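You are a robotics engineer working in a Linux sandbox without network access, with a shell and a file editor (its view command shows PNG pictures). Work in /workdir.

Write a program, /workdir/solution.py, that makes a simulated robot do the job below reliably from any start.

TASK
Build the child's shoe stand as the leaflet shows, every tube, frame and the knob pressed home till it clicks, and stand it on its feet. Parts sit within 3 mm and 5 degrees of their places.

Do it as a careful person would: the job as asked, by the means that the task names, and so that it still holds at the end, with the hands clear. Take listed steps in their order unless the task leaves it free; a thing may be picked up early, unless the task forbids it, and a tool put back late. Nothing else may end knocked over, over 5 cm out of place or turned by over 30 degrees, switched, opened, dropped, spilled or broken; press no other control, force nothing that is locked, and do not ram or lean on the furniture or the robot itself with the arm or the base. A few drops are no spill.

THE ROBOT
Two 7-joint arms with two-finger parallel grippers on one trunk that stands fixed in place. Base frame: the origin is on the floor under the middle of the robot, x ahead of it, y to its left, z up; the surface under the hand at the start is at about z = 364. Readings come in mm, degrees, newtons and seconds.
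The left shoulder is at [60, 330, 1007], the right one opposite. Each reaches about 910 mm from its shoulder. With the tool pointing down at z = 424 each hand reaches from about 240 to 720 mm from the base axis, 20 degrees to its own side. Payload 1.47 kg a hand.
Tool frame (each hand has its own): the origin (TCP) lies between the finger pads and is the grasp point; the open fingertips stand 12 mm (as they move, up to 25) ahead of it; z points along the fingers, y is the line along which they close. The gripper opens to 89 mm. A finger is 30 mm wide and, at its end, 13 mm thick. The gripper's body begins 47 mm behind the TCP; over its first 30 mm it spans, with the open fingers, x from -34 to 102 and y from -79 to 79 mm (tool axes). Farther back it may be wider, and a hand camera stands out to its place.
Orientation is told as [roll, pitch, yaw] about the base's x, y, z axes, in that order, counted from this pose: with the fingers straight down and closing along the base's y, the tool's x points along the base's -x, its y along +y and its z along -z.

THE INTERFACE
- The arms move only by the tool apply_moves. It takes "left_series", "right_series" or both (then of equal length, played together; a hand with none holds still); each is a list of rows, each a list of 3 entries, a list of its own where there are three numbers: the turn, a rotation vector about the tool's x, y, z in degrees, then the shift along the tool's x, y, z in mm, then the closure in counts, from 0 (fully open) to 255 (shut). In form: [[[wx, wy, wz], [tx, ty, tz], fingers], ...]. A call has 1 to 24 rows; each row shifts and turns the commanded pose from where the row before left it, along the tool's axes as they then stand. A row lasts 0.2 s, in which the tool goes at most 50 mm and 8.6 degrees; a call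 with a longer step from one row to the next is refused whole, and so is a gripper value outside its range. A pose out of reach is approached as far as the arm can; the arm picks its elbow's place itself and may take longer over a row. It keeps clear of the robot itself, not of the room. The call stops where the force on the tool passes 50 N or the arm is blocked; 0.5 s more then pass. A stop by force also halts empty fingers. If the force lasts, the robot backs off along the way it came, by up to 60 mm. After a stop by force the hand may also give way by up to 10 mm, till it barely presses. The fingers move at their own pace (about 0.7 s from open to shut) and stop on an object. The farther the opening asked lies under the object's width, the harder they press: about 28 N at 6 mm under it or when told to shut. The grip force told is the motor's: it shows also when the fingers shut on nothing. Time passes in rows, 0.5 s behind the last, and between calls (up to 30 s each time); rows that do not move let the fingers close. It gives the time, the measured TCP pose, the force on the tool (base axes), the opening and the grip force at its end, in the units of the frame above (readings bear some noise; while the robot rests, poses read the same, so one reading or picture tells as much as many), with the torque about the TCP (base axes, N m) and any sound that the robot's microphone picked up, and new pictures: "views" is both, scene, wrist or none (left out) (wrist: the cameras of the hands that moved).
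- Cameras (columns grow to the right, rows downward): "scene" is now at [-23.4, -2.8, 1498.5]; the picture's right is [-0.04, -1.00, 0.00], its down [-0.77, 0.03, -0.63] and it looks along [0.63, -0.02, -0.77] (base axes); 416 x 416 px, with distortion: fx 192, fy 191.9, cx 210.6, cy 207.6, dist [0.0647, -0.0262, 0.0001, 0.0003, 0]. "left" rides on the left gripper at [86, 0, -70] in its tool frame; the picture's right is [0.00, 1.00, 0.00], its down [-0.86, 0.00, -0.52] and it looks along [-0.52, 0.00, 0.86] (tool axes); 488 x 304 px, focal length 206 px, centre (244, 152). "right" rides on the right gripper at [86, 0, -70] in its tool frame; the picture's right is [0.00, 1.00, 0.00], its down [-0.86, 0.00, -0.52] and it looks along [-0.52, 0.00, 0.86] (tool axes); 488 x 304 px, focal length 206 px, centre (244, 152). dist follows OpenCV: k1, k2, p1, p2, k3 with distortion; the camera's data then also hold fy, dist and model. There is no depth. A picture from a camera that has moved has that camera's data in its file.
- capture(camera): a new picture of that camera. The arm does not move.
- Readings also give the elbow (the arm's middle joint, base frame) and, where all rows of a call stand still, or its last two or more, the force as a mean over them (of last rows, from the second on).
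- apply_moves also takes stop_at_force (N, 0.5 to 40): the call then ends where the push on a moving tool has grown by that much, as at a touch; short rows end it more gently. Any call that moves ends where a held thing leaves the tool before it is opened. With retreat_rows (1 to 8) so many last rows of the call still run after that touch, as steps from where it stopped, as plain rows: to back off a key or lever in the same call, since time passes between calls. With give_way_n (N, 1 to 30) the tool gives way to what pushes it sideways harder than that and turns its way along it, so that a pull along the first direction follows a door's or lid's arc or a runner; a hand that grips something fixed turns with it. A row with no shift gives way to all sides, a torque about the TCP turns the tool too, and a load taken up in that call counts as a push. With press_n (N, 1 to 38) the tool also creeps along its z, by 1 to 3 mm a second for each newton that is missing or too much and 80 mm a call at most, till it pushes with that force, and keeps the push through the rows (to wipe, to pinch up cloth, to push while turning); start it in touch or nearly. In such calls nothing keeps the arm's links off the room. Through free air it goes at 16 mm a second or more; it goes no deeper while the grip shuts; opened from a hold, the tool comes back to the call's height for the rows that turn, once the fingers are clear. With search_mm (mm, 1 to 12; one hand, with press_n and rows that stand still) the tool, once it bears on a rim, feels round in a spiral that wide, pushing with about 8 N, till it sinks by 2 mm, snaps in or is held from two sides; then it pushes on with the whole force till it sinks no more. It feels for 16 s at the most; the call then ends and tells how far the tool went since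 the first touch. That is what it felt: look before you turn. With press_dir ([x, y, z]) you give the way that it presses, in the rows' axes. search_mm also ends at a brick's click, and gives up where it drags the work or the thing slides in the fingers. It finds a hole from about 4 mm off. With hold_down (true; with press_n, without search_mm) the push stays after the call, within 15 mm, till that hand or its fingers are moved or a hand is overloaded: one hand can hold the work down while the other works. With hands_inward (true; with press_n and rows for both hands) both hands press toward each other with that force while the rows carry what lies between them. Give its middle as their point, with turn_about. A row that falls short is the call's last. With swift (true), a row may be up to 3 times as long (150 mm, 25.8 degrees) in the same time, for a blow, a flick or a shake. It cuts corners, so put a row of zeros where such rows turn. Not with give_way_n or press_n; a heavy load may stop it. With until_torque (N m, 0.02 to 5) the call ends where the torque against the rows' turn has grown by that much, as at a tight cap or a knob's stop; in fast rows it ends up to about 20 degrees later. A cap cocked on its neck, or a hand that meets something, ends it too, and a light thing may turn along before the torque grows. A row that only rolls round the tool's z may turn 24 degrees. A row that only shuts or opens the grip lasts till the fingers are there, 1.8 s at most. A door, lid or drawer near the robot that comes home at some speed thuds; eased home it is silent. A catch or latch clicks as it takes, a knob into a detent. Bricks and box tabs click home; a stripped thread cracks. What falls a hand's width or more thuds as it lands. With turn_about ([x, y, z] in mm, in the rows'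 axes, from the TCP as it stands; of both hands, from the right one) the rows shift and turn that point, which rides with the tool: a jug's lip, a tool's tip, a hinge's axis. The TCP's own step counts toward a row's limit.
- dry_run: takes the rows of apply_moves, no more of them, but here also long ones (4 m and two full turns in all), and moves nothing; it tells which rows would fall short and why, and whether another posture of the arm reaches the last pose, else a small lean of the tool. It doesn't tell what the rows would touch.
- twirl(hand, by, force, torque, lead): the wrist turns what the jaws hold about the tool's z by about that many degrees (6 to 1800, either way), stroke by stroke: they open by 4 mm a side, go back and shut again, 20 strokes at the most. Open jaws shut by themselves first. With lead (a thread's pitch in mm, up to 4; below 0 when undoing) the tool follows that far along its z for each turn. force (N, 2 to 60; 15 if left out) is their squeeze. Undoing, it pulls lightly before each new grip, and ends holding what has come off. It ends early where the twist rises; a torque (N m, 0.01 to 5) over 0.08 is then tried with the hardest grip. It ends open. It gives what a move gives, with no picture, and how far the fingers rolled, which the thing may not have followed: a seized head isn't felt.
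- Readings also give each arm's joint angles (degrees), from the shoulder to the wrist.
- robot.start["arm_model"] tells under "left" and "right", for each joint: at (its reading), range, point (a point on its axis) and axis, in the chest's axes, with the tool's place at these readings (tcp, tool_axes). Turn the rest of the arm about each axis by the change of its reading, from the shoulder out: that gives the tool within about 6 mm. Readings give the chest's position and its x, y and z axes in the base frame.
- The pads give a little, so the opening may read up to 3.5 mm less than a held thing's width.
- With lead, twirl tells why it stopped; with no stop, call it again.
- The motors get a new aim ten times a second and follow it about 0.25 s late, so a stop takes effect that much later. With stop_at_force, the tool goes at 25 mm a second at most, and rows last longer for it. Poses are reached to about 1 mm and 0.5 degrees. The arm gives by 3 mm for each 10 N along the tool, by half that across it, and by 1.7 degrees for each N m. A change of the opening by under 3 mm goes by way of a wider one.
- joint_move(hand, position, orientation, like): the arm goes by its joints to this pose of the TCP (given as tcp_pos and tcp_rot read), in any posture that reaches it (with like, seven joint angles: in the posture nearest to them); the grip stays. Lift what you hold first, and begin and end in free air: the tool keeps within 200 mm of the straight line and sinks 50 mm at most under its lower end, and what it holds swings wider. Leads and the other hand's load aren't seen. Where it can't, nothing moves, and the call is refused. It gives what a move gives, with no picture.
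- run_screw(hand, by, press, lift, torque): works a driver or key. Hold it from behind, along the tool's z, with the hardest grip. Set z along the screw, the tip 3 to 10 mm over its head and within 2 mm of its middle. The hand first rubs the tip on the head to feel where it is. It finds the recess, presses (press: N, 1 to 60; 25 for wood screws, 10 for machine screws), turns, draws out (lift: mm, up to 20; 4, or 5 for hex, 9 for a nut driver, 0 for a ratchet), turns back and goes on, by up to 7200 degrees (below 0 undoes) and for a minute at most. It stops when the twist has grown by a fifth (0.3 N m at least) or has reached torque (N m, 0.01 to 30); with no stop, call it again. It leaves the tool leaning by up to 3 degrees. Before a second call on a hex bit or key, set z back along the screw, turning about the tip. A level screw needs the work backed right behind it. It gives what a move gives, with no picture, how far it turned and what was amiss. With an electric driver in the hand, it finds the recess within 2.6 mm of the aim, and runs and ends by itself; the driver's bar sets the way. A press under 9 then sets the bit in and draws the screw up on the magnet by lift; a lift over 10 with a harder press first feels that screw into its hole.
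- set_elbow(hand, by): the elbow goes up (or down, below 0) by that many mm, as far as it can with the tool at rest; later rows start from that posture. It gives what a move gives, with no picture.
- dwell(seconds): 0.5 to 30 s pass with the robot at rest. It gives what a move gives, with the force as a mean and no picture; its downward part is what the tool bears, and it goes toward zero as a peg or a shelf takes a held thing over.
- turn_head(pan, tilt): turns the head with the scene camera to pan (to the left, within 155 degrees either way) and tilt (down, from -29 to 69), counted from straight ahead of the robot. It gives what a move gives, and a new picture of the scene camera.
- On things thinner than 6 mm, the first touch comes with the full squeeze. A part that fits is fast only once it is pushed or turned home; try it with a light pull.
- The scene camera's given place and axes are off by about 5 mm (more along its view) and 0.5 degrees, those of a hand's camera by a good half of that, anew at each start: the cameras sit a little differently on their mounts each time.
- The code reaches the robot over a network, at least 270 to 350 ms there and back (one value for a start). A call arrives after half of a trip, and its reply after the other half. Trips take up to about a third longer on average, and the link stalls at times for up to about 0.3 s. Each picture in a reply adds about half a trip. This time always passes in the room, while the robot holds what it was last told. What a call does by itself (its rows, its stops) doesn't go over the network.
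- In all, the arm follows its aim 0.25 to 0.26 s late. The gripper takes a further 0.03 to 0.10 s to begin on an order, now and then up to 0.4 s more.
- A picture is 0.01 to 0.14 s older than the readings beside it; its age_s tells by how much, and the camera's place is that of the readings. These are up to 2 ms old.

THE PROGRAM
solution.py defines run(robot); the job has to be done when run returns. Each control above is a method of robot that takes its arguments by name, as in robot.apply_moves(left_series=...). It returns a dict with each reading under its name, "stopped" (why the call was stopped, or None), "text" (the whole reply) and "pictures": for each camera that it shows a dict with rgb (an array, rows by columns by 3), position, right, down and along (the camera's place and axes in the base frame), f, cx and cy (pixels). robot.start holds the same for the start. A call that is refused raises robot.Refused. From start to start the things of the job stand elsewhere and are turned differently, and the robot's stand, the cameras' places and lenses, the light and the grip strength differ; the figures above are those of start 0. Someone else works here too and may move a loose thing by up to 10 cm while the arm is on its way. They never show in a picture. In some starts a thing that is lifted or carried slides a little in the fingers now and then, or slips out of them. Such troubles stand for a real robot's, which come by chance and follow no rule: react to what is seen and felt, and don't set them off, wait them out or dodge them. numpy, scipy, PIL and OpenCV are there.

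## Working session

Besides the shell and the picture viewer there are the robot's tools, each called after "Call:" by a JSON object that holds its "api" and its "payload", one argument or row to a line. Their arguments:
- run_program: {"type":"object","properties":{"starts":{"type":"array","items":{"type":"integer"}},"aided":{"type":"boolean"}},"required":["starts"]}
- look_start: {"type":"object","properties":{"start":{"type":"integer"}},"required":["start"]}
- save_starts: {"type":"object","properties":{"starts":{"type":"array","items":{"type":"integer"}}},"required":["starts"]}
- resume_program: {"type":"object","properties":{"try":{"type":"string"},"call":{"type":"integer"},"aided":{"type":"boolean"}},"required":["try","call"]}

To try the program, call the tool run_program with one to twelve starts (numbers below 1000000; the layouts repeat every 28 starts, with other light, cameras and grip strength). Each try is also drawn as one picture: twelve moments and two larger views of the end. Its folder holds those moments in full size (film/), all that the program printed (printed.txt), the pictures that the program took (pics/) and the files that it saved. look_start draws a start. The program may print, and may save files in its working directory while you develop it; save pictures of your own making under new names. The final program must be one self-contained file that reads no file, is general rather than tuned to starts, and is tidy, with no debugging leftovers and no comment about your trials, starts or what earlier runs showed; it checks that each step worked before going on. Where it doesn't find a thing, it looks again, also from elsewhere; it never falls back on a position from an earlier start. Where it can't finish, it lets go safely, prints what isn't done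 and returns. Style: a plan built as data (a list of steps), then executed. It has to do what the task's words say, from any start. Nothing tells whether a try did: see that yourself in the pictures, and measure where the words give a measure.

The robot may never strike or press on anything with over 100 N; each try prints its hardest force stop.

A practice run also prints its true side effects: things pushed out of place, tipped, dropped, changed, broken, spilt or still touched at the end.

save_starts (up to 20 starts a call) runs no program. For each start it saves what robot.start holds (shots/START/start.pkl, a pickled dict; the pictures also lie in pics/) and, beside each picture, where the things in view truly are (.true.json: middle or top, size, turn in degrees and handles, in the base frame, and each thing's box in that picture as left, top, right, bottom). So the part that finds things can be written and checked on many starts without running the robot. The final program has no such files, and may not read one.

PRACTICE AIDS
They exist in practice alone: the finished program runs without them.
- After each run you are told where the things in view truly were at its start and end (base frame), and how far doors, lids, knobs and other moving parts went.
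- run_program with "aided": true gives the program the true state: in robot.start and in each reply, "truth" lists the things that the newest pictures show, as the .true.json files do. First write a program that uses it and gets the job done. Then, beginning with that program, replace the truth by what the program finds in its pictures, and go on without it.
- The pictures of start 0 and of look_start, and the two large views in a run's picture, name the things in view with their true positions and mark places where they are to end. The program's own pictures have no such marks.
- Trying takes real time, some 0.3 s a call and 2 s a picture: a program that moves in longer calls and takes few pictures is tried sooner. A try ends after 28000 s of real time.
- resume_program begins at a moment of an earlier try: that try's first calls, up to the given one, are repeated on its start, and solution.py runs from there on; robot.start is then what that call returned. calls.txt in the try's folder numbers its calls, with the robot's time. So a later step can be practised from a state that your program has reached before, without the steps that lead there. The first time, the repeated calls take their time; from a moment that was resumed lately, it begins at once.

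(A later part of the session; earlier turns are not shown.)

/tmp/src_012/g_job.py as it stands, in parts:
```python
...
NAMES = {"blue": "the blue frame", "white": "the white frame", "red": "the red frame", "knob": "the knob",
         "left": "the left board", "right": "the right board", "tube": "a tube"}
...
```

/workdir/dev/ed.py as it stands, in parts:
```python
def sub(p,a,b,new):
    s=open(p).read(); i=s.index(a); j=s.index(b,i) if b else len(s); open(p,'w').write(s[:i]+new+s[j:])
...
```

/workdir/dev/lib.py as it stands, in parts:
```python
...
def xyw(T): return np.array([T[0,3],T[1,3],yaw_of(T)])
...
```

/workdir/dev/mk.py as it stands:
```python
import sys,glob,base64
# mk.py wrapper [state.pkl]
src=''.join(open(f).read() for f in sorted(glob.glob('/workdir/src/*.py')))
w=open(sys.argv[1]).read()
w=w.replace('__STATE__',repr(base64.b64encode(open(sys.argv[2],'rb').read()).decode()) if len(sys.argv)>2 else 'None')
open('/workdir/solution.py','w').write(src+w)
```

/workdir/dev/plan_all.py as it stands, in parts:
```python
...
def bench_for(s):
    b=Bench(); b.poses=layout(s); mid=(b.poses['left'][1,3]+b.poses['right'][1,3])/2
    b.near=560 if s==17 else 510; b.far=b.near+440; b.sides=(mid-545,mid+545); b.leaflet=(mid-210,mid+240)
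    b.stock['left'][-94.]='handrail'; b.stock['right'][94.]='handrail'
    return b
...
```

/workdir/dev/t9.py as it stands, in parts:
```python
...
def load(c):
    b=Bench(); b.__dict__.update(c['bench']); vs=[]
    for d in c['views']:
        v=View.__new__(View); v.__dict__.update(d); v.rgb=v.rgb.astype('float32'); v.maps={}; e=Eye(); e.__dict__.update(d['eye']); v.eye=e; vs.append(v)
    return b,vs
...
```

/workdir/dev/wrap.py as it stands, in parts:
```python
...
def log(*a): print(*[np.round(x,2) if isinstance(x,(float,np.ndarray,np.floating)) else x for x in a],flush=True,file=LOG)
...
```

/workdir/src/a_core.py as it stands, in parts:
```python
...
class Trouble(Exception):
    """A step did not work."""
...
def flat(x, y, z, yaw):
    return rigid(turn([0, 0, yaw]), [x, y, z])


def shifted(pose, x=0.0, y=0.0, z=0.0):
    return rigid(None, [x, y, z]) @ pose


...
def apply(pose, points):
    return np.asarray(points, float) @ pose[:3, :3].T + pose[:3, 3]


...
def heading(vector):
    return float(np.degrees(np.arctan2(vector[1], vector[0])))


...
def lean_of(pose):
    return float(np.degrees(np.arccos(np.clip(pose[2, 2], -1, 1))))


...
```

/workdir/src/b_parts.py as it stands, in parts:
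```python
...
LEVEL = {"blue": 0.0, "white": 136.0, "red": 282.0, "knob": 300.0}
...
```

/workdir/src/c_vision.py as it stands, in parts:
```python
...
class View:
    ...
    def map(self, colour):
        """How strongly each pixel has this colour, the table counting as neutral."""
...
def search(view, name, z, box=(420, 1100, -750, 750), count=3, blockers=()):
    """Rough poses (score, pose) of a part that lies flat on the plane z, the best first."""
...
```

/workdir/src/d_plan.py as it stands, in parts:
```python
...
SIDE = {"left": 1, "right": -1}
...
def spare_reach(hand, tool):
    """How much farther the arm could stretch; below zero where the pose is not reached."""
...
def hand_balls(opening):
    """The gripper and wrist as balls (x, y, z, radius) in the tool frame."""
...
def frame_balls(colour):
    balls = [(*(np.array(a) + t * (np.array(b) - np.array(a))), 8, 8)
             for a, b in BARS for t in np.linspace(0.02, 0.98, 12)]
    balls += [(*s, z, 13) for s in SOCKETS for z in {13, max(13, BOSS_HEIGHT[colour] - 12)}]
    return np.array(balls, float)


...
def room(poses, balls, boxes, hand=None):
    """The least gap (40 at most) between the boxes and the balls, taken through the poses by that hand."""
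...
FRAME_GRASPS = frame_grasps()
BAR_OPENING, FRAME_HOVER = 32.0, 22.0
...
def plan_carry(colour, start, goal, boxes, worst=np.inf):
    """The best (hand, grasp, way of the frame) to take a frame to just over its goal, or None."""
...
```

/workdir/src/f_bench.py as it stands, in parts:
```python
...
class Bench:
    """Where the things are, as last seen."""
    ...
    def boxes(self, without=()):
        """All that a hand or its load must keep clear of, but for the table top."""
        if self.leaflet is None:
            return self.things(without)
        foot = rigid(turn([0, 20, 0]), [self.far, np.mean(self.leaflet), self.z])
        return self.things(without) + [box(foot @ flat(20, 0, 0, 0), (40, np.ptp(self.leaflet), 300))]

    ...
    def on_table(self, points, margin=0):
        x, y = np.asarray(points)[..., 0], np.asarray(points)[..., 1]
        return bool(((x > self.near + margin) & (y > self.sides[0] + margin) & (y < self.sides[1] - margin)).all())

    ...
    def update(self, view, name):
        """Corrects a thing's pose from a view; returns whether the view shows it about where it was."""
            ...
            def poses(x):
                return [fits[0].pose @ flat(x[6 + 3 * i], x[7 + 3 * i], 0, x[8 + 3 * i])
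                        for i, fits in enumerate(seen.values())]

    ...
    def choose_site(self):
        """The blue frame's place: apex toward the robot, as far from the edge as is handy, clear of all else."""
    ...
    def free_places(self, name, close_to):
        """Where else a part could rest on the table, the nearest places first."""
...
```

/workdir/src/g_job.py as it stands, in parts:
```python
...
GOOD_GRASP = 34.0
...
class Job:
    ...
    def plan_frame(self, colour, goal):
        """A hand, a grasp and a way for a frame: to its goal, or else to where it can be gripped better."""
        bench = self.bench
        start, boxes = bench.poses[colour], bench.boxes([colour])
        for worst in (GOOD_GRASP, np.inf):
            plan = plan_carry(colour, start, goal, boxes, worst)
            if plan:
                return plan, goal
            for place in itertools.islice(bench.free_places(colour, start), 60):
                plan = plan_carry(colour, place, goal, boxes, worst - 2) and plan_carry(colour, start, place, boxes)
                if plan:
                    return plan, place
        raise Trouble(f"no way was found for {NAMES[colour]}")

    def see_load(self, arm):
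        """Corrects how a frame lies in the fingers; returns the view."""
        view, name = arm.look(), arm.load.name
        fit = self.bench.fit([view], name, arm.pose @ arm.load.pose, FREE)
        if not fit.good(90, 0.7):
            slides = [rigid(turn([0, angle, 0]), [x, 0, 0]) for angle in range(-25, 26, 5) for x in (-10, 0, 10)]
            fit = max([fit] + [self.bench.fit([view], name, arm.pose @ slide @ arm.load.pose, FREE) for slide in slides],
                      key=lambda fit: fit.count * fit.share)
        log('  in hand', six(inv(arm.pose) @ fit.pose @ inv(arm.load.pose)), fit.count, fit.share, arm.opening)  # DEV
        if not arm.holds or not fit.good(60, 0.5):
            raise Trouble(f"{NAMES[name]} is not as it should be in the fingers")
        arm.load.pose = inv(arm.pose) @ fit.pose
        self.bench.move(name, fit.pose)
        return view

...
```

View /workdir/runs/032_start409/film.png

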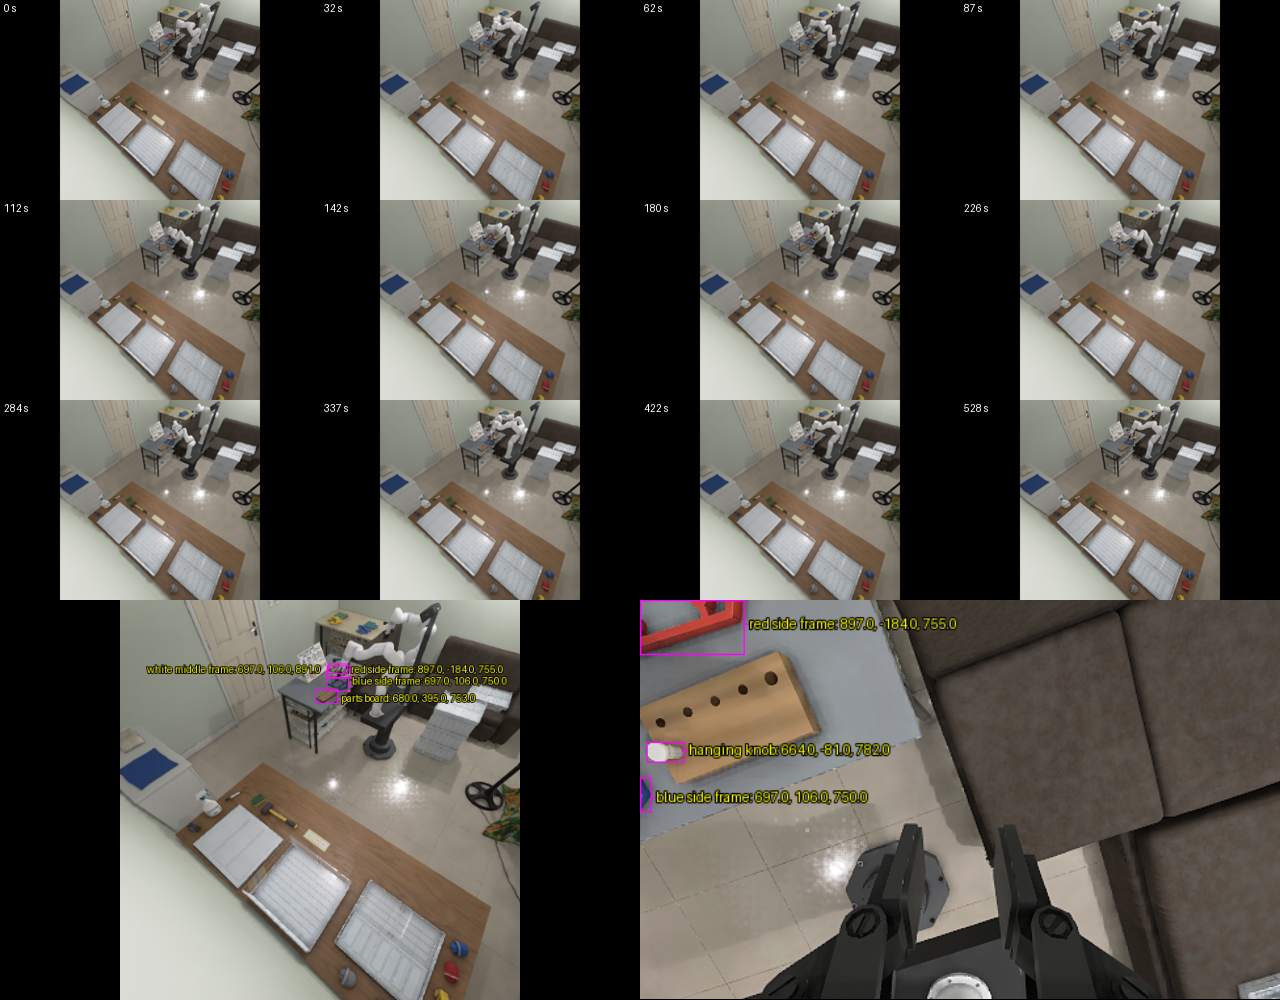

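```bash
cd /workdir; head -20 dev/t2.py; cat > dev/t409.py <<'E'
import sys; sys.path.insert(0,'/workdir/dev')
from plan_all import *
import pickle
st=pickle.load(open('/workdir/runs/032_start409/state231.pkl','rb'))
job=Job.__new__(Job); b=job.bench=Bench(); b.__dict__.update(st['bench'])
print({k:xyw(v).round() for k,v in b.poses.items()}, b.near,b.far,b.sides,b.leaflet)
b.poses['red']=flat(897.35,-184.7,740,-94.47)
goal=shifted(b.poses['blue'],z=282)
start=b.poses['red']; boxes=b.boxes(['red'])
print('start room',room([start],frame_balls('red'),boxes))
for hand in SIDE:
  for cost,g in FRAME_GRASPS:
    sp=min(spare_reach(hand,p@g) for p in (start,shifted(start,z=60)))
    if sp>-15:
        print(hand,round(cost),g[:3,3].round(),round(heading(g[:3,1])+90),round(180-lean_of(g)),'spare',round(sp),'goal',round(spare_reach(hand,goal@g)),'room',round(room([shifted(start,z=z)@g for z in (0,30,60)],hand_balls(BAR_OPENING),boxes,hand),1))
t0=time.time()
try: print(job.plan_frame('red',goal)[1])
except Trouble as e: print(e)
print(time.time()-t0)
E
python dev/t409.py
```

```text
from lib import *
def layout(s):
    T=truth0(s); P={}
    for n in ('blue','white','red'):
        t=[t for t in T if n in t['name']][0]; P[n]=flat(*t['centre'][:2],740,t['yaw'])
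    k=[t for t in T if 'knob' in t['name']][0]; P['knob']=flat(*k['centre'][:2],767,0)
    for t in T:
        if 'handrail' in t['name']:
            left=t['centre'][1]>0; P['left' if left else 'right']=flat(*t['centre'][:2],740,t['yaw'])@flat(94 if left else -94,-30,0,0)
    return P
def tubes(B): return [box(B@flat(u,30,5,0),(16,16,140)) for u in (-94,-47,0,47,94)]
def desc(g,way): return f"bar {np.round(g[:2,3])} az {heading(g[:3,1])+90:.0f} tilt {np.degrees(np.arccos(-g[2,2])):.0f} n{len(way)}"
if __name__=='__main__':
  rng=np.random.default_rng(0)
  for s in range(28):
    P=layout(s); edge=560 if s==17 else 510; t0=time.time()
    boards=[box(P[h],(240,120,27)) for h in ('left','right')]+[box(P['knob'],(28,28,30))]
    fr={n:frame_boxes(n,P[n]) for n in ('white','red')}
    B=boards+tubes(P['left'])+tubes(P['right'])+fr['white']+fr['red']
    site=choose_site(edge,(P['left'][1,3]+P['right'][1,3])/2,B)
{'blue': array([ 696.,  106., -180.]), 'white': array([ 696.,  106., -180.]), 'red': array([ 853., -146.,  -94.]), 'left': array([679., 395., -97.]), 'right': array([ 679., -176.,  -90.]), 'knob': array([665., -82.,  -0.])} 560.0 1008.0 (-442.0, 646.0) (-106.0, 338.0)
start room 16.779127630267716
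right 5 [35. -2. 31.] 90 35 spare -6 goal -173 room 40.0
right 6 [35. -4. 30.] 90 40 spare 7 goal -185 room 40.0
right 8 [35. -7. 30.] 90 45 spare 18 goal -195 room 40.0
right 10 [35. -9. 29.] 90 50 spare 25 goal -204 room 36.0
right 12 [ 35. -11.  28.] 90 55 spare 31 goal -213 room 24.8
right 24 [-80.  -9.  29.] 90 50 spare -9 goal -281 room 29.2
right 26 [-80. -11.  28.] 90 55 spare -3 goal -289 room 17.8
right 32 [92. 35. 29.] 117 50 spare -11 goal -53 room 40.0
right 34 [93. 33. 28.] 117 55 spare -5 goal -55 room 36.7
right 23 [ 88. -43.  30.] 63 20 spare -13 goal -156 room 40.0
right 23 [ 88. -44.  31.] 63 25 spare 1 goal -175 room 40.0
right 25 [ 87. -44.  31.] 63 30 spare 14 goal -193 room 40.0
right 27 [ 87. -45.  31.] 63 35 spare 24 goal -210 room 40.0
right 28 [ 86. -47.  30.] 63 40 spare 35 goal -228 room 34.1
right 30 [ 85. -49.  30.] 63 45 spare 44 goal -245 room 24.2
right 32 [ 84. -51.  29.] 63 50 spare 52 goal -261 room 14.3
right 34 [ 83. -53.  28.] 63 55 spare 58 goal -276 room 4.3
no way was found for the red frame
10.655608892440796
```

```bash
cd /workdir; cat >> dev/t409.py <<'E'
t0=time.time()
places=list(b.free_places('red',start)); print(len(places),time.time()-t0)
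for i,p in enumerate(places):
    a=plan_carry('red',start,p,boxes); c=plan_carry('red',p,goal,boxes)
    if a or c: print(i,xyw(p).round(),bool(a),bool(c))
print(time.time()-t0)
E
python dev/t409.py | tail -n +20 | head -120
```

```text
no way was found for the red frame
11.239766359329224
313 6.563725709915161
0 [ 890. -182.  -94.] True False
1 [ 860. -182.  -94.] True False
2 [ 890. -222.  -94.] True False
3 [ 890. -142.  -94.] True False
4 [ 890. -182. -124.] True False
5 [ 890. -182.  -64.] True False
6 [ 860. -222.  -94.] True False
7 [ 860. -142.  -94.] True False
9 [ 920. -182.  -64.] True False
10 [ 860. -182. -124.] True False
11 [ 890. -222. -124.] True False
12 [ 890. -222.  -64.] True False
13 [ 890. -262.  -94.] True False
14 [ 890. -142.  -64.] True False
16 [ 920. -222.  -64.] True False
18 [ 920. -262.  -94.] True False
19 [ 920. -142.  -64.] True False
20 [ 860. -262.  -94.] True False
21 [ 860. -222. -124.] True False
22 [ 950. -262.  -94.] True False
28 [ 890. -262. -124.] True False
29 [ 890. -262.  -64.] True False
33 [ 920. -262. -124.] True False
34 [ 920. -262.  -64.] True False
35 [ 890. -302.  -94.] True False
36 [ 890. -102.  -64.] True False
37 [ 920. -302.  -94.] True False
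38 [ 860. -302.  -94.] True False
41 [ 950. -302.  -94.] True False
46 [ 890. -222.  176.] False True
51 [ 920. -222.  176.] False True
53 [ 890. -182.  146.] False True
56 [ 890. -302. -124.] True False
57 [ 890. -302.  -64.] True False
58 [ 920. -302. -124.] True False
59 [ 920. -302.  -64.] True False
60 [ 860. -262. -154.] False True
61 [ 860. -302. -124.] True False
67 [ 920. -182.  146.] False True
68 [ 950. -222.  176.] False True
72 [ 860. -182.  146.] False True
73 [ 890. -222.  146.] False True
76 [ 890. -262.  176.] False True
78 [ 890. -142.  146.] False True
79 [ 920. -222.  146.] False True
81 [ 890. -182.  116.] False True
83 [ 920. -262.  176.] False True
88 [ 860. -302. -154.] False True
90 [ 860. -222.  146.] False True
95 [ 860. -142.  146.] False True
96 [ 950. -262.  176.] False True
98 [ 920. -182.  116.] False True
99 [ 950. -222.  146.] False True
103 [ 860. -182.  116.] False True
104 [ 890. -222.  116.] False True
108 [ 890. -262.  146.] False True
109 [ 890. -142.  116.] False True
111 [ 920. -222.  116.] False True
113 [ 890. -182.   86.] False True
114 [ 920. -262.  146.] False True
116 [ 890. -302.  176.] False True
118 [ 920. -302.  176.] False True
120 [ 920. -142.  116.] False True
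121 [ 860. -262.  146.] False True
122 [ 860. -222.  116.] False True
126 [ 860. -142.  116.] False True
127 [ 950. -262.  146.] False True
133 [ 860. -182.   86.] False True
134 [ 890. -222.   86.] False True
137 [ 890. -262.  116.] False True
139 [ 890. -142.   86.] False True
141 [ 920. -262.  116.] False True
143 [ 890. -102.  116.] False True
145 [ 890. -342.  176.] False True
147 [ 860. -262.  116.] False True
148 [ 920. -342.  176.] False True
150 [ 860. -222.   86.] False True
151 [ 860. -342.  176.] False True
154 [ 860. -102.  116.] False True
156 [ 860. -142.   86.] False True
167 [ 890. -262.   86.] False True
168 [ 920. -262.   86.] False True
170 [ 860. -262.   86.] False True
171 [ 860. -102.   86.] False True
174 [ 890. -302.   86.] False True
175 [ 920. -302.   86.] False True
176 [ 860. -302.   86.] False True
179 [890. 298. -94.] False True
181 [890. 338. -94.] False True
182 [860. 338. -94.] False True
183 [ 890.  338. -124.] False True
184 [890. 338. -64.] False True
185 [ 860.  338. -124.] False True
186 [890. 378. -94.] False True
187 [860. 378. -94.] False True
188 [ 890.  378. -124.] False True
189 [890. 378. -64.] False True
190 [ 920.  378. -124.] False True
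191 [ 860.  378. -124.] False True
192 [890. 418. -94.] False True
193 [920. 418. -94.] False True
194 [860. 418. -94.] False True
195 [ 860.  378. -154.] False True
196 [ 890.  418. -124.] False True
197 [ 920.  418. -124.] False True
198 [920. 418. -64.] False True
199 [890. 458. -94.] False True
200 [920. 458. -94.] False True
201 [860. 458. -94.] False True
202 [950. 458. -94.] False True
205 [ 890.  418. -154.] False True
206 [ 920.  418. -154.] False True
207 [ 950.  418. -154.] False True
208 [ 890.  458. -124.] False True
209 [890. 458. -64.] False True
210 [ 920.  458. -124.] False True
211 [920. 458. -64.] False True
```

```bash
cd /workdir; cp -r src bak/src_032; cat > /tmp/e.py <<'E'
import sys; sys.path.insert(0,'/workdir/dev')
from ed import *
sub(J,'''        for worst in (GOOD_GRASP, np.inf):
            plan = plan_carry(colour, start, goal''','''    def see_load''','''        handy = []      # places from which one move would take it there
        for worst, count in ((GOOD_GRASP, 60), (np.inf, 200)):
            plan = plan_carry(colour, start, goal, boxes, worst)
            if plan:
                return plan, goal
            for place in itertools.islice(bench.free_places(colour, start), count):
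                if plan_carry(colour, place, goal, boxes, worst - 2):
                    handy.append(place)
                    plan = plan_carry(colour, start, place, boxes)
                    if plan:
                        return plan, place
        for place in sorted(itertools.islice(bench.free_places(colour, start), 60), key=lambda place: place[0, 3]):
            plan = plan_carry(colour, start, place, boxes)
            if plan and any(plan_carry(colour, place, other, boxes) for other in handy[:20]):
                return plan, place
        raise Trouble(f"no way was found for {NAMES[colour]}")

''')
E
cat dev/ed.py; python /tmp/e.py; sed -n '/def plan_frame/,/def carry_frame/p' src/g_job.py
```

```text
def sub(p,a,b,new):
    s=open(p).read(); i=s.index(a); j=s.index(b,i) if b else len(s); open(p,'w').write(s[:i]+new+s[j:])
def rep(p,a,b):
    s=open(p).read(); assert a in s,(p,a); open(p,'w').write(s.replace(a,b))
A,P,V,D,E,B,J=['/workdir/src/'+n+'.py' for n in 'a_core b_parts c_vision d_plan e_arm f_bench g_job'.split()]
    def plan_frame(self, colour, goal):
        """A hand, a grasp and a way for a frame: to its goal, or else to where it can be gripped better."""
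        bench = self.bench
        start, boxes = bench.poses[colour], bench.boxes([colour])
        handy = []      # places from which one move would take it there
        for worst, count in ((GOOD_GRASP, 60), (np.inf, 200)):
            plan = plan_carry(colour, start, goal, boxes, worst)
            if plan:
                return plan, goal
            for place in itertools.islice(bench.free_places(colour, start), count):
                if plan_carry(colour, place, goal, boxes, worst - 2):
                    handy.append(place)
                    plan = plan_carry(colour, start, place, boxes)
                    if plan:
                        return plan, place
        for place in sorted(itertools.islice(bench.free_places(colour, start), 60), key=lambda place: place[0, 3]):
            plan = plan_carry(colour, start, place, boxes)
            if plan and any(plan_carry(colour, place, other, boxes) for other in handy[:20]):
                return plan, place
        raise Trouble(f"no way was found for {NAMES[colour]}")

    def see_load(self, arm):
        """Corrects how a frame lies in the fingers; returns the view."""
        view, name = arm.look(), arm.load.name
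        fit = self.bench.fit([view], name, arm.pose @ arm.load.pose, FREE)
        if not fit.good(90, 0.7):
            slides = [rigid(turn([0, angle, 0]), [x, 0, 0]) for angle in range(-25, 26, 5) for x in (-10, 0, 10)]
            fit = max([fit] + [self.bench.fit([view], name, arm.pose @ slide @ arm.load.pose, FREE) for slide in slides],
                      key=lambda fit: fit.count * fit.share)
        log('  in hand', six(inv(arm.pose) @ fit.pose @ inv(arm.load.pose)), fit.count, fit.share, arm.opening)  # DEV
        if not arm.holds or not fit.good(60, 0.5):
            raise Trouble(f"{NAMES[name]} is not as it should be in the fingers")
        arm.load.pose = inv(arm.pose) @ fit.pose
        self.bench.move(name, fit.pose)
        return view

    def carry_frame(self, colour, goal):
```

```bash
cd /workdir; python dev/mk.py dev/wrap.py; cat > dev/plan_hops.py <<'E'
import sys; sys.path.insert(0,'/workdir/dev')
from plan_all import *
def hops(job,c,goal):
    b=job.bench
    for n in range(1,5):
        (h,g,way),end=job.plan_frame(c,goal)
        if end is goal: return n
        b.poses[c]=end@flat(*np.random.normal(0,1,2),0,np.random.normal(0,.4))
    return 9
if __name__=='__main__':
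  for s in map(int,sys.argv[2:]):
    rng=np.random.default_rng(s+1000); out=f'{s} '
    for rep in range(int(sys.argv[1])):
        job=Job.__new__(Job); b=job.bench=bench_for(s); site=b.choose_site(); c=('white','red','red','blue')[rep%4]
        if c!='blue': b.poses['blue']=site; b.built=['blue']; b.filled['blue']=set(range(5)); b.stock['left']={}
        if c=='red': b.poses['white']=shifted(site,z=136); b.built.append('white'); b.filled['white']=set(range(5)); b.stock['right']={}
        p0=b.poses[c]
        for _ in range(100):
            a=rng.uniform(0,7); r=rng.uniform(50,100); p=shifted(p0,r*np.cos(a),r*np.sin(a)); pts=apply(p,frame_balls(c)[:,:3])
            if room([p],frame_balls(c),b.boxes([c]))>3 and b.on_table(pts,10) and pts[:,0].max()<b.near+520: break
        else: p=p0
        b.poses[c]=p; t0=time.time(); goal=shifted(site,z=LEVEL[c])
        try: out+=f" {c[0]}{hops(job,c,goal)}/{time.time()-t0:.0f}s"
        except Trouble as e: out+=f' {c[0]}FAIL{xyw(p).round()}{time.time()-t0:.0f}'
    print(out,flush=True)
E
cat dev/lib.py | head -20; sed -i 's/^places=.*//; /^for i,p in enumerate(places)/,$d' dev/t409.py; cat >> dev/t409.py <<'E'
from plan_hops import hops
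print(hops(job,'red',goal), xyw(b.poses['red']))
E
python dev/t409.py | tail -8
(timeout 500 python dev/plan_hops.py 8 17 $(seq 0 12) > /tmp/h1.txt 2>&1 &) ; timeout 500 python dev/plan_hops.py 8 13 14 15 16 $(seq 18 27) > /tmp/h2.txt 2>&1; sleep 5; cat /tmp/h1.txt /tmp/h2.txt
```

```text
import glob,pickle,json,sys,time
exec(''.join(open(f).read() for f in sorted(glob.glob('/workdir/src/*.py'))))
np.set_printoptions(precision=2,suppress=True,linewidth=200)
def truth0(s):
    th={}
    for c in ('scene','left','right'):
        for t in json.load(open(f'/workdir/shots/{s}/pics/000_{c}.true.json'))['things']: th[(t['name'],tuple(t['centre']))]=t
    return list(th.values())
def xyw(T): return np.array([T[0,3],T[1,3],yaw_of(T)])
def draw(view,items,sc=2,blockers=()):
    im=cv2.resize(view.rgb.astype(np.uint8)[...,::-1],None,fx=sc,fy=sc,interpolation=cv2.INTER_CUBIC).copy()
    h=view.hidden(blockers)
    cs,_=cv2.findContours(cv2.resize(h.astype(np.uint8),None,fx=sc,fy=sc),0,1); cv2.drawContours(im,cs,-1,(255,0,255),1)
    for name,T in items:
        P,N=outline(view,SHAPES[name],T,h)
        for q in view.project(apply(T,P)): cv2.circle(im,tuple(((q+.5)*sc).astype(int)),0,(0,255,0),-1)
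    return im
def tile(ims,cols,out='/workdir/dev/a.png'):
    H=max(i.shape[0] for i in ims);W=max(i.shape[1] for i in ims)
    ims=[np.pad(i,((0,H-i.shape[0]),(0,W-i.shape[1]),(0,0))) for i in ims]
right 32 [ 84. -51.  29.] 63 50 spare 52 goal -261 room 14.3
right 34 [ 83. -53.  28.] 63 55 spare 58 goal -276 room 4.3
[[  -0.08    1.      0.    860.  ]
 [  -1.     -0.08    0.   -182.  ]
 [   0.      0.      1.    740.  ]
 [   0.      0.      0.      1.  ]]
34.90455865859985
3 [ 859.55 -262.98 -154.94]
17  w1/0s r3/9s r2/6s b1/0s w1/0s r3/7s r3/13s b1/0s
0  w1/0s r2/1s r1/0s b1/0s w1/0s r2/1s r1/0s b1/0s
1  w1/0s r1/0s r1/0s b1/0s w1/0s r1/0s r1/0s b1/0s
2  w1/0s r1/0s r1/0s b1/0s w1/0s r1/0s r1/0s b1/0s
3  w1/0s r2/1s r2/1s b2/4s w1/0s r1/0s r2/1s b2/2s
4  w1/0s r1/0s r1/0s b1/0s w1/0s r1/0s r1/0s b1/0s
5  w1/0s r1/0s r1/0s b1/0s w1/0s r1/0s r1/0s b1/0s
6  w1/0s r1/0s r1/0s b1/0s w1/0s r2/1s r1/0s b1/0s
7  w2/0s r2/1s r1/0s b1/0s w2/1s r1/0s r2/1s b1/0s
8  w1/0s r1/0s r2/0s b1/0s w1/0s r1/0s r2/1s b1/0s
9  w1/0s r1/0s r1/0s b1/0s w1/0s r1/0s r1/0s b1/0s
10  w1/0s r1/0s r1/0s b1/0s w1/0s r1/0s r2/1s b1/0s
13  w1/0s r2/0s r2/1s b1/0s w1/0s r1/0s r2/0s b1/0s
14  w1/0s r1/0s r1/0s b1/0s w1/0s r1/0s r1/0s b1/0s
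15  w1/0s r1/0s r2/1s b1/0s w1/0s r2/1s r2/1s b1/0s
16  w1/0s r1/0s r1/0s b1/0s w1/0s r2/1s r1/0s b1/0s
18  w1/0s r1/0s r1/0s b1/0s w1/0s r1/0s r1/0s b1/0s
19  w1/0s r2/1s r2/1s b1/0s w1/0s r2/1s r2/1s b1/0s
20  w1/0s r2/1s r2/1s b1/0s w1/0s r2/1s r2/1s b1/0s
21  w1/0s r2/1s r2/1s b1/0s w1/0s r2/1s r1/0s b1/0s
22  w1/0s r1/0s r1/0s b1/0s w1/0s r1/0s r1/0s b1/0s
23  w2/1s r2/1s r2/1s b1/0s w2/1s r1/0s r2/1s b1/0s
24  w1/0s r1/0s r2/1s b1/0s w2/2s r2/1s r2/1s b1/0s
25  w1/0s r1/0s r1/0s b1/0s w1/0s r1/0s r1/0s b1/0s
26  w1/0s r2/1s r2/0s b1/0s w1/0s r1/0s r1/0s b1/0s
27  w1/0s r2/1s r1/0s b1/0s w1/0s r2/1s r2/1s b1/0s
```

```bash
cd /workdir; cat /tmp/h1.txt | tail -2; awk '/== 0 /,/== 1 /' runs/032_start415/log.txt | cut -c1-260; grep -l "too little" runs/*/log.txt; ls runs/032_start415/pics | head -50; cat dev/pics.py
```

```text
11  w1/0s r1/0s r2/1s b1/0s w1/0s r2/1s r1/0s b1/0s
12  w1/0s r1/0s r1/0s b1/0s w1/0s r1/0s r1/0s b1/0s
== 0 find the parts call 0 t 0.0 0
calib [ 0.88  2.06  3.86 -0.12 -0.12  0.06] 0.26 {'blue': 4, 'red': 4, 'right': 2}
calib [ 0.92  2.26  3.94 -0.1  -0.13  0.06] 0.25 {'blue': 4, 'red': 4, 'right': 4}
stock right 0 94.0 [0.55 0.75 0.7  0.72 0.27 1.13 1.11 1.05 1.01 0.97]
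TROUBLE 32 too little was seen to calibrate a hand's camera
TROUBLE 51 too little was seen to calibrate a hand's camera
calib [ 0.67  1.95  3.99 -0.13 -0.11  0.04] 0.29 {'blue': 4, 'red': 4, 'right': 4}
calib [ 0.69  1.88  3.97 -0.14 -0.11  0.04] 0.27 {'blue': 4, 'red': 4, 'right': 4}
stock right 0 94.0 [0.54 0.76 0.69 0.73 0.29 1.13 1.11 1.05 1.   0.96]
TROUBLE 83 too little was seen to calibrate a hand's camera
calib [ 1.49  1.21 -8.69  0.19  0.11 -0.04] 0.2 {'white': 3, 'red': 2}
calib [  1.58  -0.18 -10.     0.02   0.08  -0.16] 0.23 {'blue': 4, 'white': 3, 'red': 2, 'left': 4}
stock left 0 -94.0 [0.31 0.77 0.87 0.89 0.87 0.89 0.92 0.85 0.83 0.82]
calib [ 0.93  2.2   3.83 -0.1  -0.15  0.04] 0.26 {'blue': 4, 'red': 4, 'right': 3}
calib [ 1.04  2.26  3.83 -0.09 -0.17  0.  ] 0.26 {'blue': 4, 'red': 4, 'right': 4}
stock right 0 94.0 [0.57 0.75 0.7  0.69 0.3  1.13 1.1  1.07 1.06 0.98]
knobs [([606.0, -337.0, 782.0], 36, 1.0, 0), ([607.0, -340.0, 782.0], 36, 1.0, 0), ([607.0, -339.0, 782.0], 27, 1.0, 0), ([607.0, -339.0, 782.0], 36, 1.0, 0), ([606.0, -338.0, 782.0], 29, 1.0, 0)]
{'blue': [661.0, -95.0, 740.0, -89.7], 'white': [841.3, 245.3, 740.0, 83.6], 'red': [810.3, -334.5, 740.0, -89.8], 'left': [625.2, 182.9, 740.0, -105.6], 'right': [646.9, -367.3, 740.0, -91.7], 'knob': [606.2, -336.6, 767.0, 0.0]} 512.0 960.0 (-518.0, 450.0) (
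== 1 lay the blue frame in front call 116 t 267.7 303
runs/031_start415/log.txt
runs/032_start415/log.txt
000_left.json
000_left.png
000_right.json
000_right.png
000_scene.json
000_scene.png
006_right.json
006_right.png
012_right.json
012_right.png
015_right.json
015_right.png
018_right.json
018_right.png
022_right.json
022_right.png
029_left.json
029_left.png
033_left.json
033_left.png
036_left.json
036_left.png
039_left.json
039_left.png
048_left.json
048_left.png
054_left.json
054_left.png
058_left.json
058_left.png
061_left.json
061_left.png
064_left.json
064_left.png
073_right.json
073_right.png
078_right.json
078_right.png
082_right.json
082_right.png
085_right.json
085_right.png
088_right.json
088_right.png
095_left.json
095_left.png
098_left.json
098_left.png
101_left.json
101_left.png
import pickle,sys,cv2,numpy as np
# pics.py run:n,n,n run:n ...
ims=[]
for a in sys.argv[1:]:
    run,ns=a.split(':'); L={n:(name,k,r) for n,name,k,r in pickle.load(open(f'/workdir/runs/{run}/log.pkl','rb'))}
    for n in map(int,ns.split(',')):
        while L[n][0]!='capture': n+=1
        im=cv2.cvtColor(np.asarray(L[n][2]['pictures'][L[n][1]['camera']]['rgb']),cv2.COLOR_RGB2BGR).copy()
        cv2.putText(im,f'{run[-5:]}:{n}',(4,14),0,0.5,(0,255,255),1); ims.append(im)
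c=min(3,len(ims)); ims+=[ims[0]*0]*(-len(ims)%c)
cv2.imwrite('/tmp/a.png',np.vstack([np.hstack(ims[i:i+c]) for i in range(0,len(ims),c)]))
```

```bash
cd /workdir; cat src/c_vision.py
```

```text
# ------------------------------------------------------------------ vision

class View:
    """One picture, with its camera's geometry."""

    def __init__(self, picture, eye, opening=None):
        self.eye = eye
        self.rgb = np.asarray(picture["rgb"], np.float32)
        self.height, self.width = self.rgb.shape[:2]
        self.given = rigid(np.array([picture[k] for k in ("right", "down", "along")], float).T,
                           picture["position"])
        self.focal = np.array([picture["f"], picture.get("fy", picture["f"])], float)
        self.centre = np.array([picture["cx"], picture["cy"]], float) - 0.5
        self.dist = np.array(picture.get("dist", [0, 0]), float)[:2]
        self.opening = opening
        self.maps = {}

    @property
    def camera(self):
        return self.given @ self.eye.error

    @property
    def tool(self):
        return self.given @ inv(MOUNT)

    def project(self, points, camera=None):
        local = apply(inv(self.camera if camera is None else camera), points)
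        xy = local[..., :2] / np.maximum(local[..., 2:], 5.0)
        r2 = np.minimum((xy ** 2).sum(-1, keepdims=True), 2.5)
        return np.clip(xy * (1 + self.dist[0] * r2 + self.dist[1] * r2 ** 2) * self.focal
                       + self.centre, -4000, 4000)

    def inside(self, pixels, margin=2):
        return ((pixels >= margin) & (pixels <= [self.width - 1 - margin, self.height - 1 - margin])).all(-1)

    def sample(self, image, pixels):
        pixels = np.asarray(pixels, np.float32)
        grid = pixels.reshape(-1, pixels.shape[-2], 2)
        values = cv2.remap(image, grid[..., 0], grid[..., 1], cv2.INTER_CUBIC, borderMode=cv2.BORDER_REPLICATE)
        return values.reshape(pixels.shape[:-1] + image.shape[2:])

    def mask(self, pieces, scale=1):
        """Where the convex pieces (base frame) lie in the picture."""
        mask = np.zeros((self.height * scale, self.width * scale), np.uint8)
        for piece in pieces:
            hull = cv2.convexHull(self.project(piece).astype(np.float32))[:, 0]
            cv2.fillConvexPoly(mask, np.round(((hull + 0.5) * scale - 0.5) * 16).astype(np.int32), 1, shift=4)
        return mask

    def hidden(self, blockers=()):
        fingers = [] if self.opening is None else [apply(self.tool, p) for p in finger_pieces(self.opening)]
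        return cv2.dilate(self.mask(fingers + list(blockers)), np.ones((5, 5), np.uint8)).astype(np.float32)

    def table_colour(self):
        """The commonest colour where the table top is expected."""
        grid = np.array([[x, y, TABLE_GUESS] for x in range(560, 960, 10) for y in range(-450, 450, 10)])
        pixels = self.project(grid)
        pixels = pixels[self.inside(pixels) & (self.sample(self.hidden(), pixels) < 0.5)]
        if len(pixels) < 100:
            pixels = np.array([[u, v] for u in range(0, self.width, 8) for v in range(0, self.height // 2, 8)])
        colours = self.sample(self.rgb, pixels) + 1
        colour = np.median(colours, 0)
        for _ in range(4):
            off = np.log(np.maximum(colours, 1) / colour)
            apart = np.ptp(off, axis=1) + 0.15 * abs(off.mean(1))
            colour = np.median(colours[apart <= np.percentile(apart, 40)], 0)
        return np.maximum(colour, 5).astype(np.float32)

    def map(self, colour):
        """How strongly each pixel has this colour, the table counting as neutral."""
        if not self.maps:
            table = self.table_colour()
            if self.eye.tint is None:
                self.eye.tint = table / table.mean()
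            r, g, b = cv2.split(cv2.GaussianBlur(self.rgb, (0, 0), 0.6) / (self.eye.tint * table.mean()))
            grey = (r + g + b) / 3
            self.maps = {"blue": b - r, "red": np.minimum(r - 2 * g + b, np.maximum(r - g, 0)), "wood": g - b, "grey": grey,
                         "white": grey, "pale": b, "bright": np.minimum(r, np.minimum(g, b)),
                         "dark": 1 - np.maximum(r, np.maximum(g, b))}
        return self.maps[colour]


class Eye:
    """What is learnt about one camera: how it sits on its mount, and its colour cast."""

    def __init__(self):
        self.error = np.eye(4)
        self.tint = None


def nudge(six):
    return rigid(turn(six[3:]), six[:3])


def plan_view(view, colour, z, box, cell, blockers):
    """The colour map seen from straight above on the plane z, and where it is valid."""
    x, y = np.meshgrid(np.arange(box[0], box[1], cell), np.arange(box[2], box[3], cell))
    pixels = view.project(np.stack([x, y, np.full_like(x, z)], -1))
    valid = view.inside(pixels) & (view.sample(view.hidden(blockers), pixels) < 0.5)
    return view.sample(view.map(colour), pixels), valid


def longest_run(flags, values):
    ends = np.flatnonzero(np.diff(np.r_[0, flags, 0])).reshape(-1, 2)
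    if not len(ends):
        raise Trouble("the table was not found")
    first, last = max(ends, key=lambda run: run[1] - run[0])
    return float(values[first]), float(values[last - 1])


def table_limits(view, z, middle, things):
    """The table's front edge and the leaflet's foot (x), and the sides of both (y)."""
    x, y = np.meshgrid(np.arange(380, 1200, 4.0), middle + np.arange(-700, 701, 4.0))
    pixels = view.project(np.stack([x, y, np.full_like(x, z)], -1))
    off = np.log(np.maximum(view.sample(view.rgb, pixels), 1) / view.table_colour())
    apart = np.ptp(off, axis=2) + 0.35 * abs(off.mean(2))
    apart[view.sample(view.hidden(things), pixels) > 0.5] = 0
    apart[~view.inside(pixels)] = 1
    x, y = x[0], y[:, 0]
    near, far = longest_run(np.percentile(apart[abs(y - middle) < 170], 35, axis=0) < 0.085, x)
    sides = longest_run(np.percentile(apart[:, (x > near) & (x < far)], 35, axis=1) < 0.085, y)
    behind = np.median(apart[:, (x > far) & (x < far + 80)], axis=1) > 0.085
    return near, far, sides, longest_run(behind & (y > sides[0] + 30) & (y < sides[1] - 30), y)


def search(view, name, z, box=(420, 1100, -750, 750), count=3, blockers=()):
    """Rough poses (score, pose) of a part that lies flat on the plane z, the best first."""
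    shape = SHAPES[name]
    cell, half = (2.0, 14) if "knob" in name else (4.0, 42)
    pad = half * cell
    wide = (box[0] - pad, box[1] + pad, box[2] - pad, box[3] + pad)
    image, valid = plan_view(view, shape.colour, z + shape.top, wide, cell, blockers)
    if shape.colour in ("white", "pale", "bright"):
        image = np.clip(image - 1, 0, 0.5)
    else:
        image = np.clip(image, 0, 0.25 if name == "board" else 0.5)
    image = (image * valid).astype(np.float32)
    found = []
    yaws = {"knob": [0], "fallen knob": range(-180, 180, 15)}
    for yaw in yaws.get(name, range(-180, 180 if name in BAR_HEIGHT else 0, 5)):
        fine = np.zeros(((2 * half + 1) * 4,) * 2, np.uint8)
        for piece in shape.traced:
            corners = (apply(flat(0, 0, 0, yaw) @ shape.lying, piece)[:, :2] / cell + half + 0.5) * 4
            cv2.fillConvexPoly(fine, cv2.convexHull(np.round(corners - 0.5).astype(np.int32)), 255)
        body = cv2.resize(fine, (2 * half + 1,) * 2, interpolation=cv2.INTER_AREA).astype(np.float32) / 255
        around = cv2.dilate((body > 0.5).astype(np.uint8), np.ones((11, 11), np.uint8)) * (body < 0.05)
        kernel = (body / body.sum() - around / around.sum()).astype(np.float32)
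        score = cv2.matchTemplate(image, kernel, cv2.TM_CCORR)
        for _ in range(2):
            _, best, _, (i, j) = cv2.minMaxLoc(score)
            found.append((best, flat(box[0] + i * cell, box[2] + j * cell, z, yaw)))
            cv2.circle(score, (i, j), int(half * 0.7), -1.0, -1)
    distinct = []
    for score, pose in sorted(found, key=lambda item: -item[0]):
        if all(gap(pose, other)[0] > half * cell * 0.5 or (name in BAR_HEIGHT and gap(pose, other)[1] > 25)
               for _, other in distinct):
            distinct.append((score, pose))
    return [(score, pose @ shape.lying) for score, pose in distinct[:count]]


def outline(view, shape, pose, hidden):
    """Points of the shape's outline (own axes) that the view should show, with their normals."""
    points, normals = [], []
    for piece in shape.traced:
        pixels = view.project(apply(pose, piece))
        hull = cv2.convexHull(pixels.astype(np.float32), returnPoints=False)[:, 0]
        middle = pixels[hull].mean(0)
        for a, b in zip(hull, np.roll(hull, -1)):
            edge = pixels[b] - pixels[a]
            if norm(edge) > 0.3:
                normal = np.array([edge[1], -edge[0]]) / norm(edge)
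                count = int(np.clip(norm(edge) / 2.5, 1, 150))
                shares = (np.arange(count)[:, None] + 0.5) / count
                points.append(piece[a] + shares * (piece[b] - piece[a]))
                normals.append(np.tile(normal * np.sign(normal @ (pixels[a] - middle)), (count, 1)))
    if not points:
        return np.zeros((0, 3)), np.zeros((0, 2))
    points, normals = np.vstack(points), np.vstack(normals)
    pixels = view.project(apply(pose, points))
    keep = view.inside(pixels, 5) & (view.sample(hidden, pixels) < 0.5)
    keep &= apply(inv(view.camera) @ pose, points)[:, 2] > 25
    own = view.mask([apply(pose, piece) for piece in shape.pieces], 3)
    for out in (1.0, 2.5, 4.0):
        cells = np.clip(((pixels + out * normals + 0.5) * 3).astype(int), 0, [own.shape[1] - 1, own.shape[0] - 1])
        keep &= own[cells[:, 1], cells[:, 0]] == 0
    return points[keep], normals[keep]


class Trace:
    """The edges found in a view near a shape's expected outline."""

    def __init__(self, view, shape, pose, hidden, span):
        points, normals = outline(view, shape, pose, hidden)
        self.view, self.expected = view, len(points)
        self.points, self.normals, self.pixels = points[:0], normals[:0], normals[:0]
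        if len(points) < 8:
            return
        pixels = view.project(apply(pose, points))
        offsets = np.arange(-span - 1, span + 1.01, 0.25)
        profile = view.sample(view.map(shape.colour), pixels[:, None] + normals[:, None] * offsets[None, :, None])
        drop, offsets = profile[:, :-6] - profile[:, 6:], offsets[3:-3]
        best = (drop * (1 - 0.3 * (offsets / (span + 1)) ** 2)).argmax(1)
        inner, rows = np.clip(best, 1, len(offsets) - 2), np.arange(len(best))
        a, b, c = drop[rows, inner - 1], drop[rows, inner], drop[rows, inner + 1]
        at = offsets[inner] + np.clip(0.125 * (a - c) / np.minimum(a - 2 * b + c, -1e-9), -0.4, 0.4)
        keep = (best == inner) & (b > max(0.25 * np.percentile(b, 70), 0.025))
        self.points, self.normals = points[keep], normals[keep]
        self.pixels = (pixels + normals * at[:, None])[keep]

    def errors(self, pose, camera=None):
        return ((self.view.project(apply(pose, self.points), camera) - self.pixels) * self.normals).sum(1)


def solve(errors, spread, rounds=3):
    """Robust least squares for parameters that are expected within their spread of zero."""
    spread = np.asarray(spread, float)
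    x = np.zeros(len(spread))
    first = errors(x)
    slopes = np.array([(errors(step) - first) / 0.01 for step in 0.01 * np.eye(len(x))]).T
    for _ in range(rounds * 2):
        now = first + slopes @ x
        weight = 1 / (1 + (now / max(0.5, 2 * np.median(abs(now)))) ** 2)
        x = -np.linalg.solve(slopes.T @ (slopes * weight[:, None]) + np.diag(2 / spread ** 2),
                             slopes.T @ (first * weight))
    return x


FLAT = (30, 30, 1e-3, 1e-3, 1e-3, 10)
ROUND = (30, 30, 1e-3, 1e-3, 1e-3, 1e-3)
FREE = (20, 20, 20, 8, 8, 8)


class Fit:
    """A shape's pose refined on the edges in one or more views."""

    def __init__(self, views, name, pose, freedom=FLAT, blockers=(), spans=(7, 5, 3, 2)):
        shape = SHAPES[name]
        hidden = [view.hidden(blockers) for view in views]
        self.count = self.share = 0
        for span in spans:
            self.pose = pose
            self.traces = [Trace(view, shape, pose, mask, span) for view, mask in zip(views, hidden)]
            if sum(len(trace.points) for trace in self.traces) < 12:
                return
            level = pose @ inv(shape.lying)
            pose = level @ nudge(solve(lambda x: self.errors(level @ nudge(x) @ shape.lying), freedom)) @ shape.lying
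        self.pose = pose
        self.count = int((abs(self.errors(pose)) < shape.blur).sum())
        self.share = self.count / sum(trace.expected for trace in self.traces)

    def errors(self, pose):
        return np.concatenate([trace.errors(pose) for trace in self.traces])

    def good(self, count, share=0.55):
        return self.count >= count and self.share >= share
```

```bash
cd /workdir; cat > /tmp/v.py <<'E'
import cv2,numpy as np,sys
ims=[cv2.imread(f'/workdir/runs/032_start415/pics/{n}.png') for n in ('006_right','029_left','033_left','036_left','039_left','048_left')]
cv2.imwrite('/tmp/a.png',np.vstack([np.hstack(ims[:3]),np.hstack(ims[3:])]))
E
python /tmp/v.py; python - <<'E'
import json
for t in json.load(open('/workdir/shots/415/pics/000_scene.true.json'))['things']:
    if 'tube' not in t['name']: print(t['name'],t['centre'],t.get('yaw'))
E
```

```text
blue side frame [660.0, -95.0, 750.0] -90.0
white middle frame [840.0, 244.0, 755.0] 83.0
red side frame [808.0, -335.0, 755.0] -90.0
hanging knob [604.0, -339.0, 782.0] -90.0
```

View /tmp/a.png

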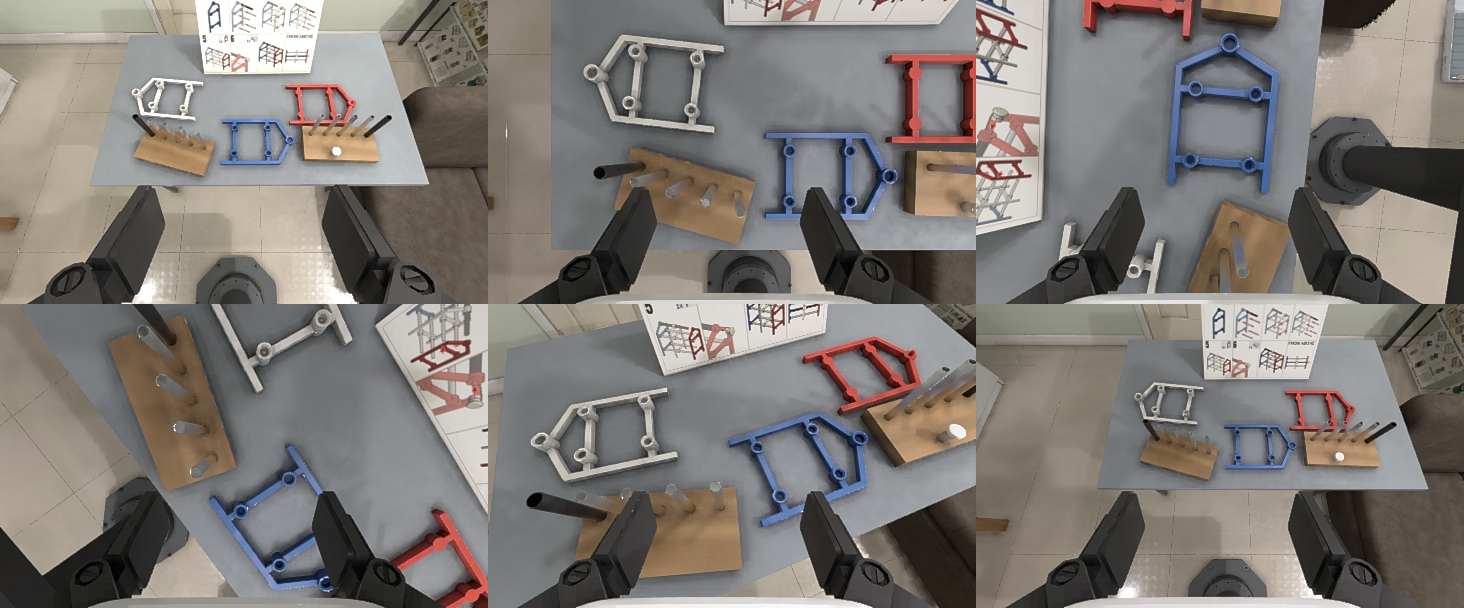

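```bash
cd /workdir; cat > /tmp/c.py <<'E'
import re,glob,numpy as np
R=[]
for f in sorted(glob.glob('/workdir/runs/0[2-3]*/log.txt')):
    L=[l for l in open(f) if l.startswith('calib')]
    for l in L[1:4:2]:
        R.append(list(map(float,re.search(r'\[(.*?)\]',l).group(1).split())))
R=np.array(R); print(len(R)); print(R.mean(0).round(2),R.std(0).round(2),abs(R).max(0))
print(np.sort(R[:,2])[[0,1,2,3,4,5,-5,-4,-3,-2,-1]])
E
python /tmp/c.py; ls dev; grep -n "calibrate" -r dev/*.py | head
```

```text
264
[-0.08 -0.24  0.41 -0.01  0.01 -0.05] [1.88 1.63 3.72 0.18 0.18 0.21] [ 5.53  5.43 11.09  0.52  0.56  0.65]
[-9.99 -7.68 -7.19 -6.93 -6.93 -6.89  7.63  8.84 10.18 11.07 11.09]
a.png
b.png
ba.py
bad.sh
base.py
c.png
calls.py
classify.py
drop.py
drop2.py
ed.py
elb.py
fake.py
fell.py
geo.py
held.py
hh.py
ik.py
inj.py
inj_body.py
joints.py
jseq.py
knobfit.py
knobpics.py
lay.py
lib.py
lint.py
lying.py
lying2.py
m.png
mk.py
mkdrop.py
nat.py
old
pics.py
plan_all.py
plan_hops.py
plan_moved.py
replay.py
show.py
story.sh
sum.sh
sv.pkl
t1.py
t10.py
t2.py
t3.py
t4.py
t409.py
t5.py
t6.py
t7.py
t8.py
t9.py
tt.py
var.py
wrap.py
x1.py
x2.py
```

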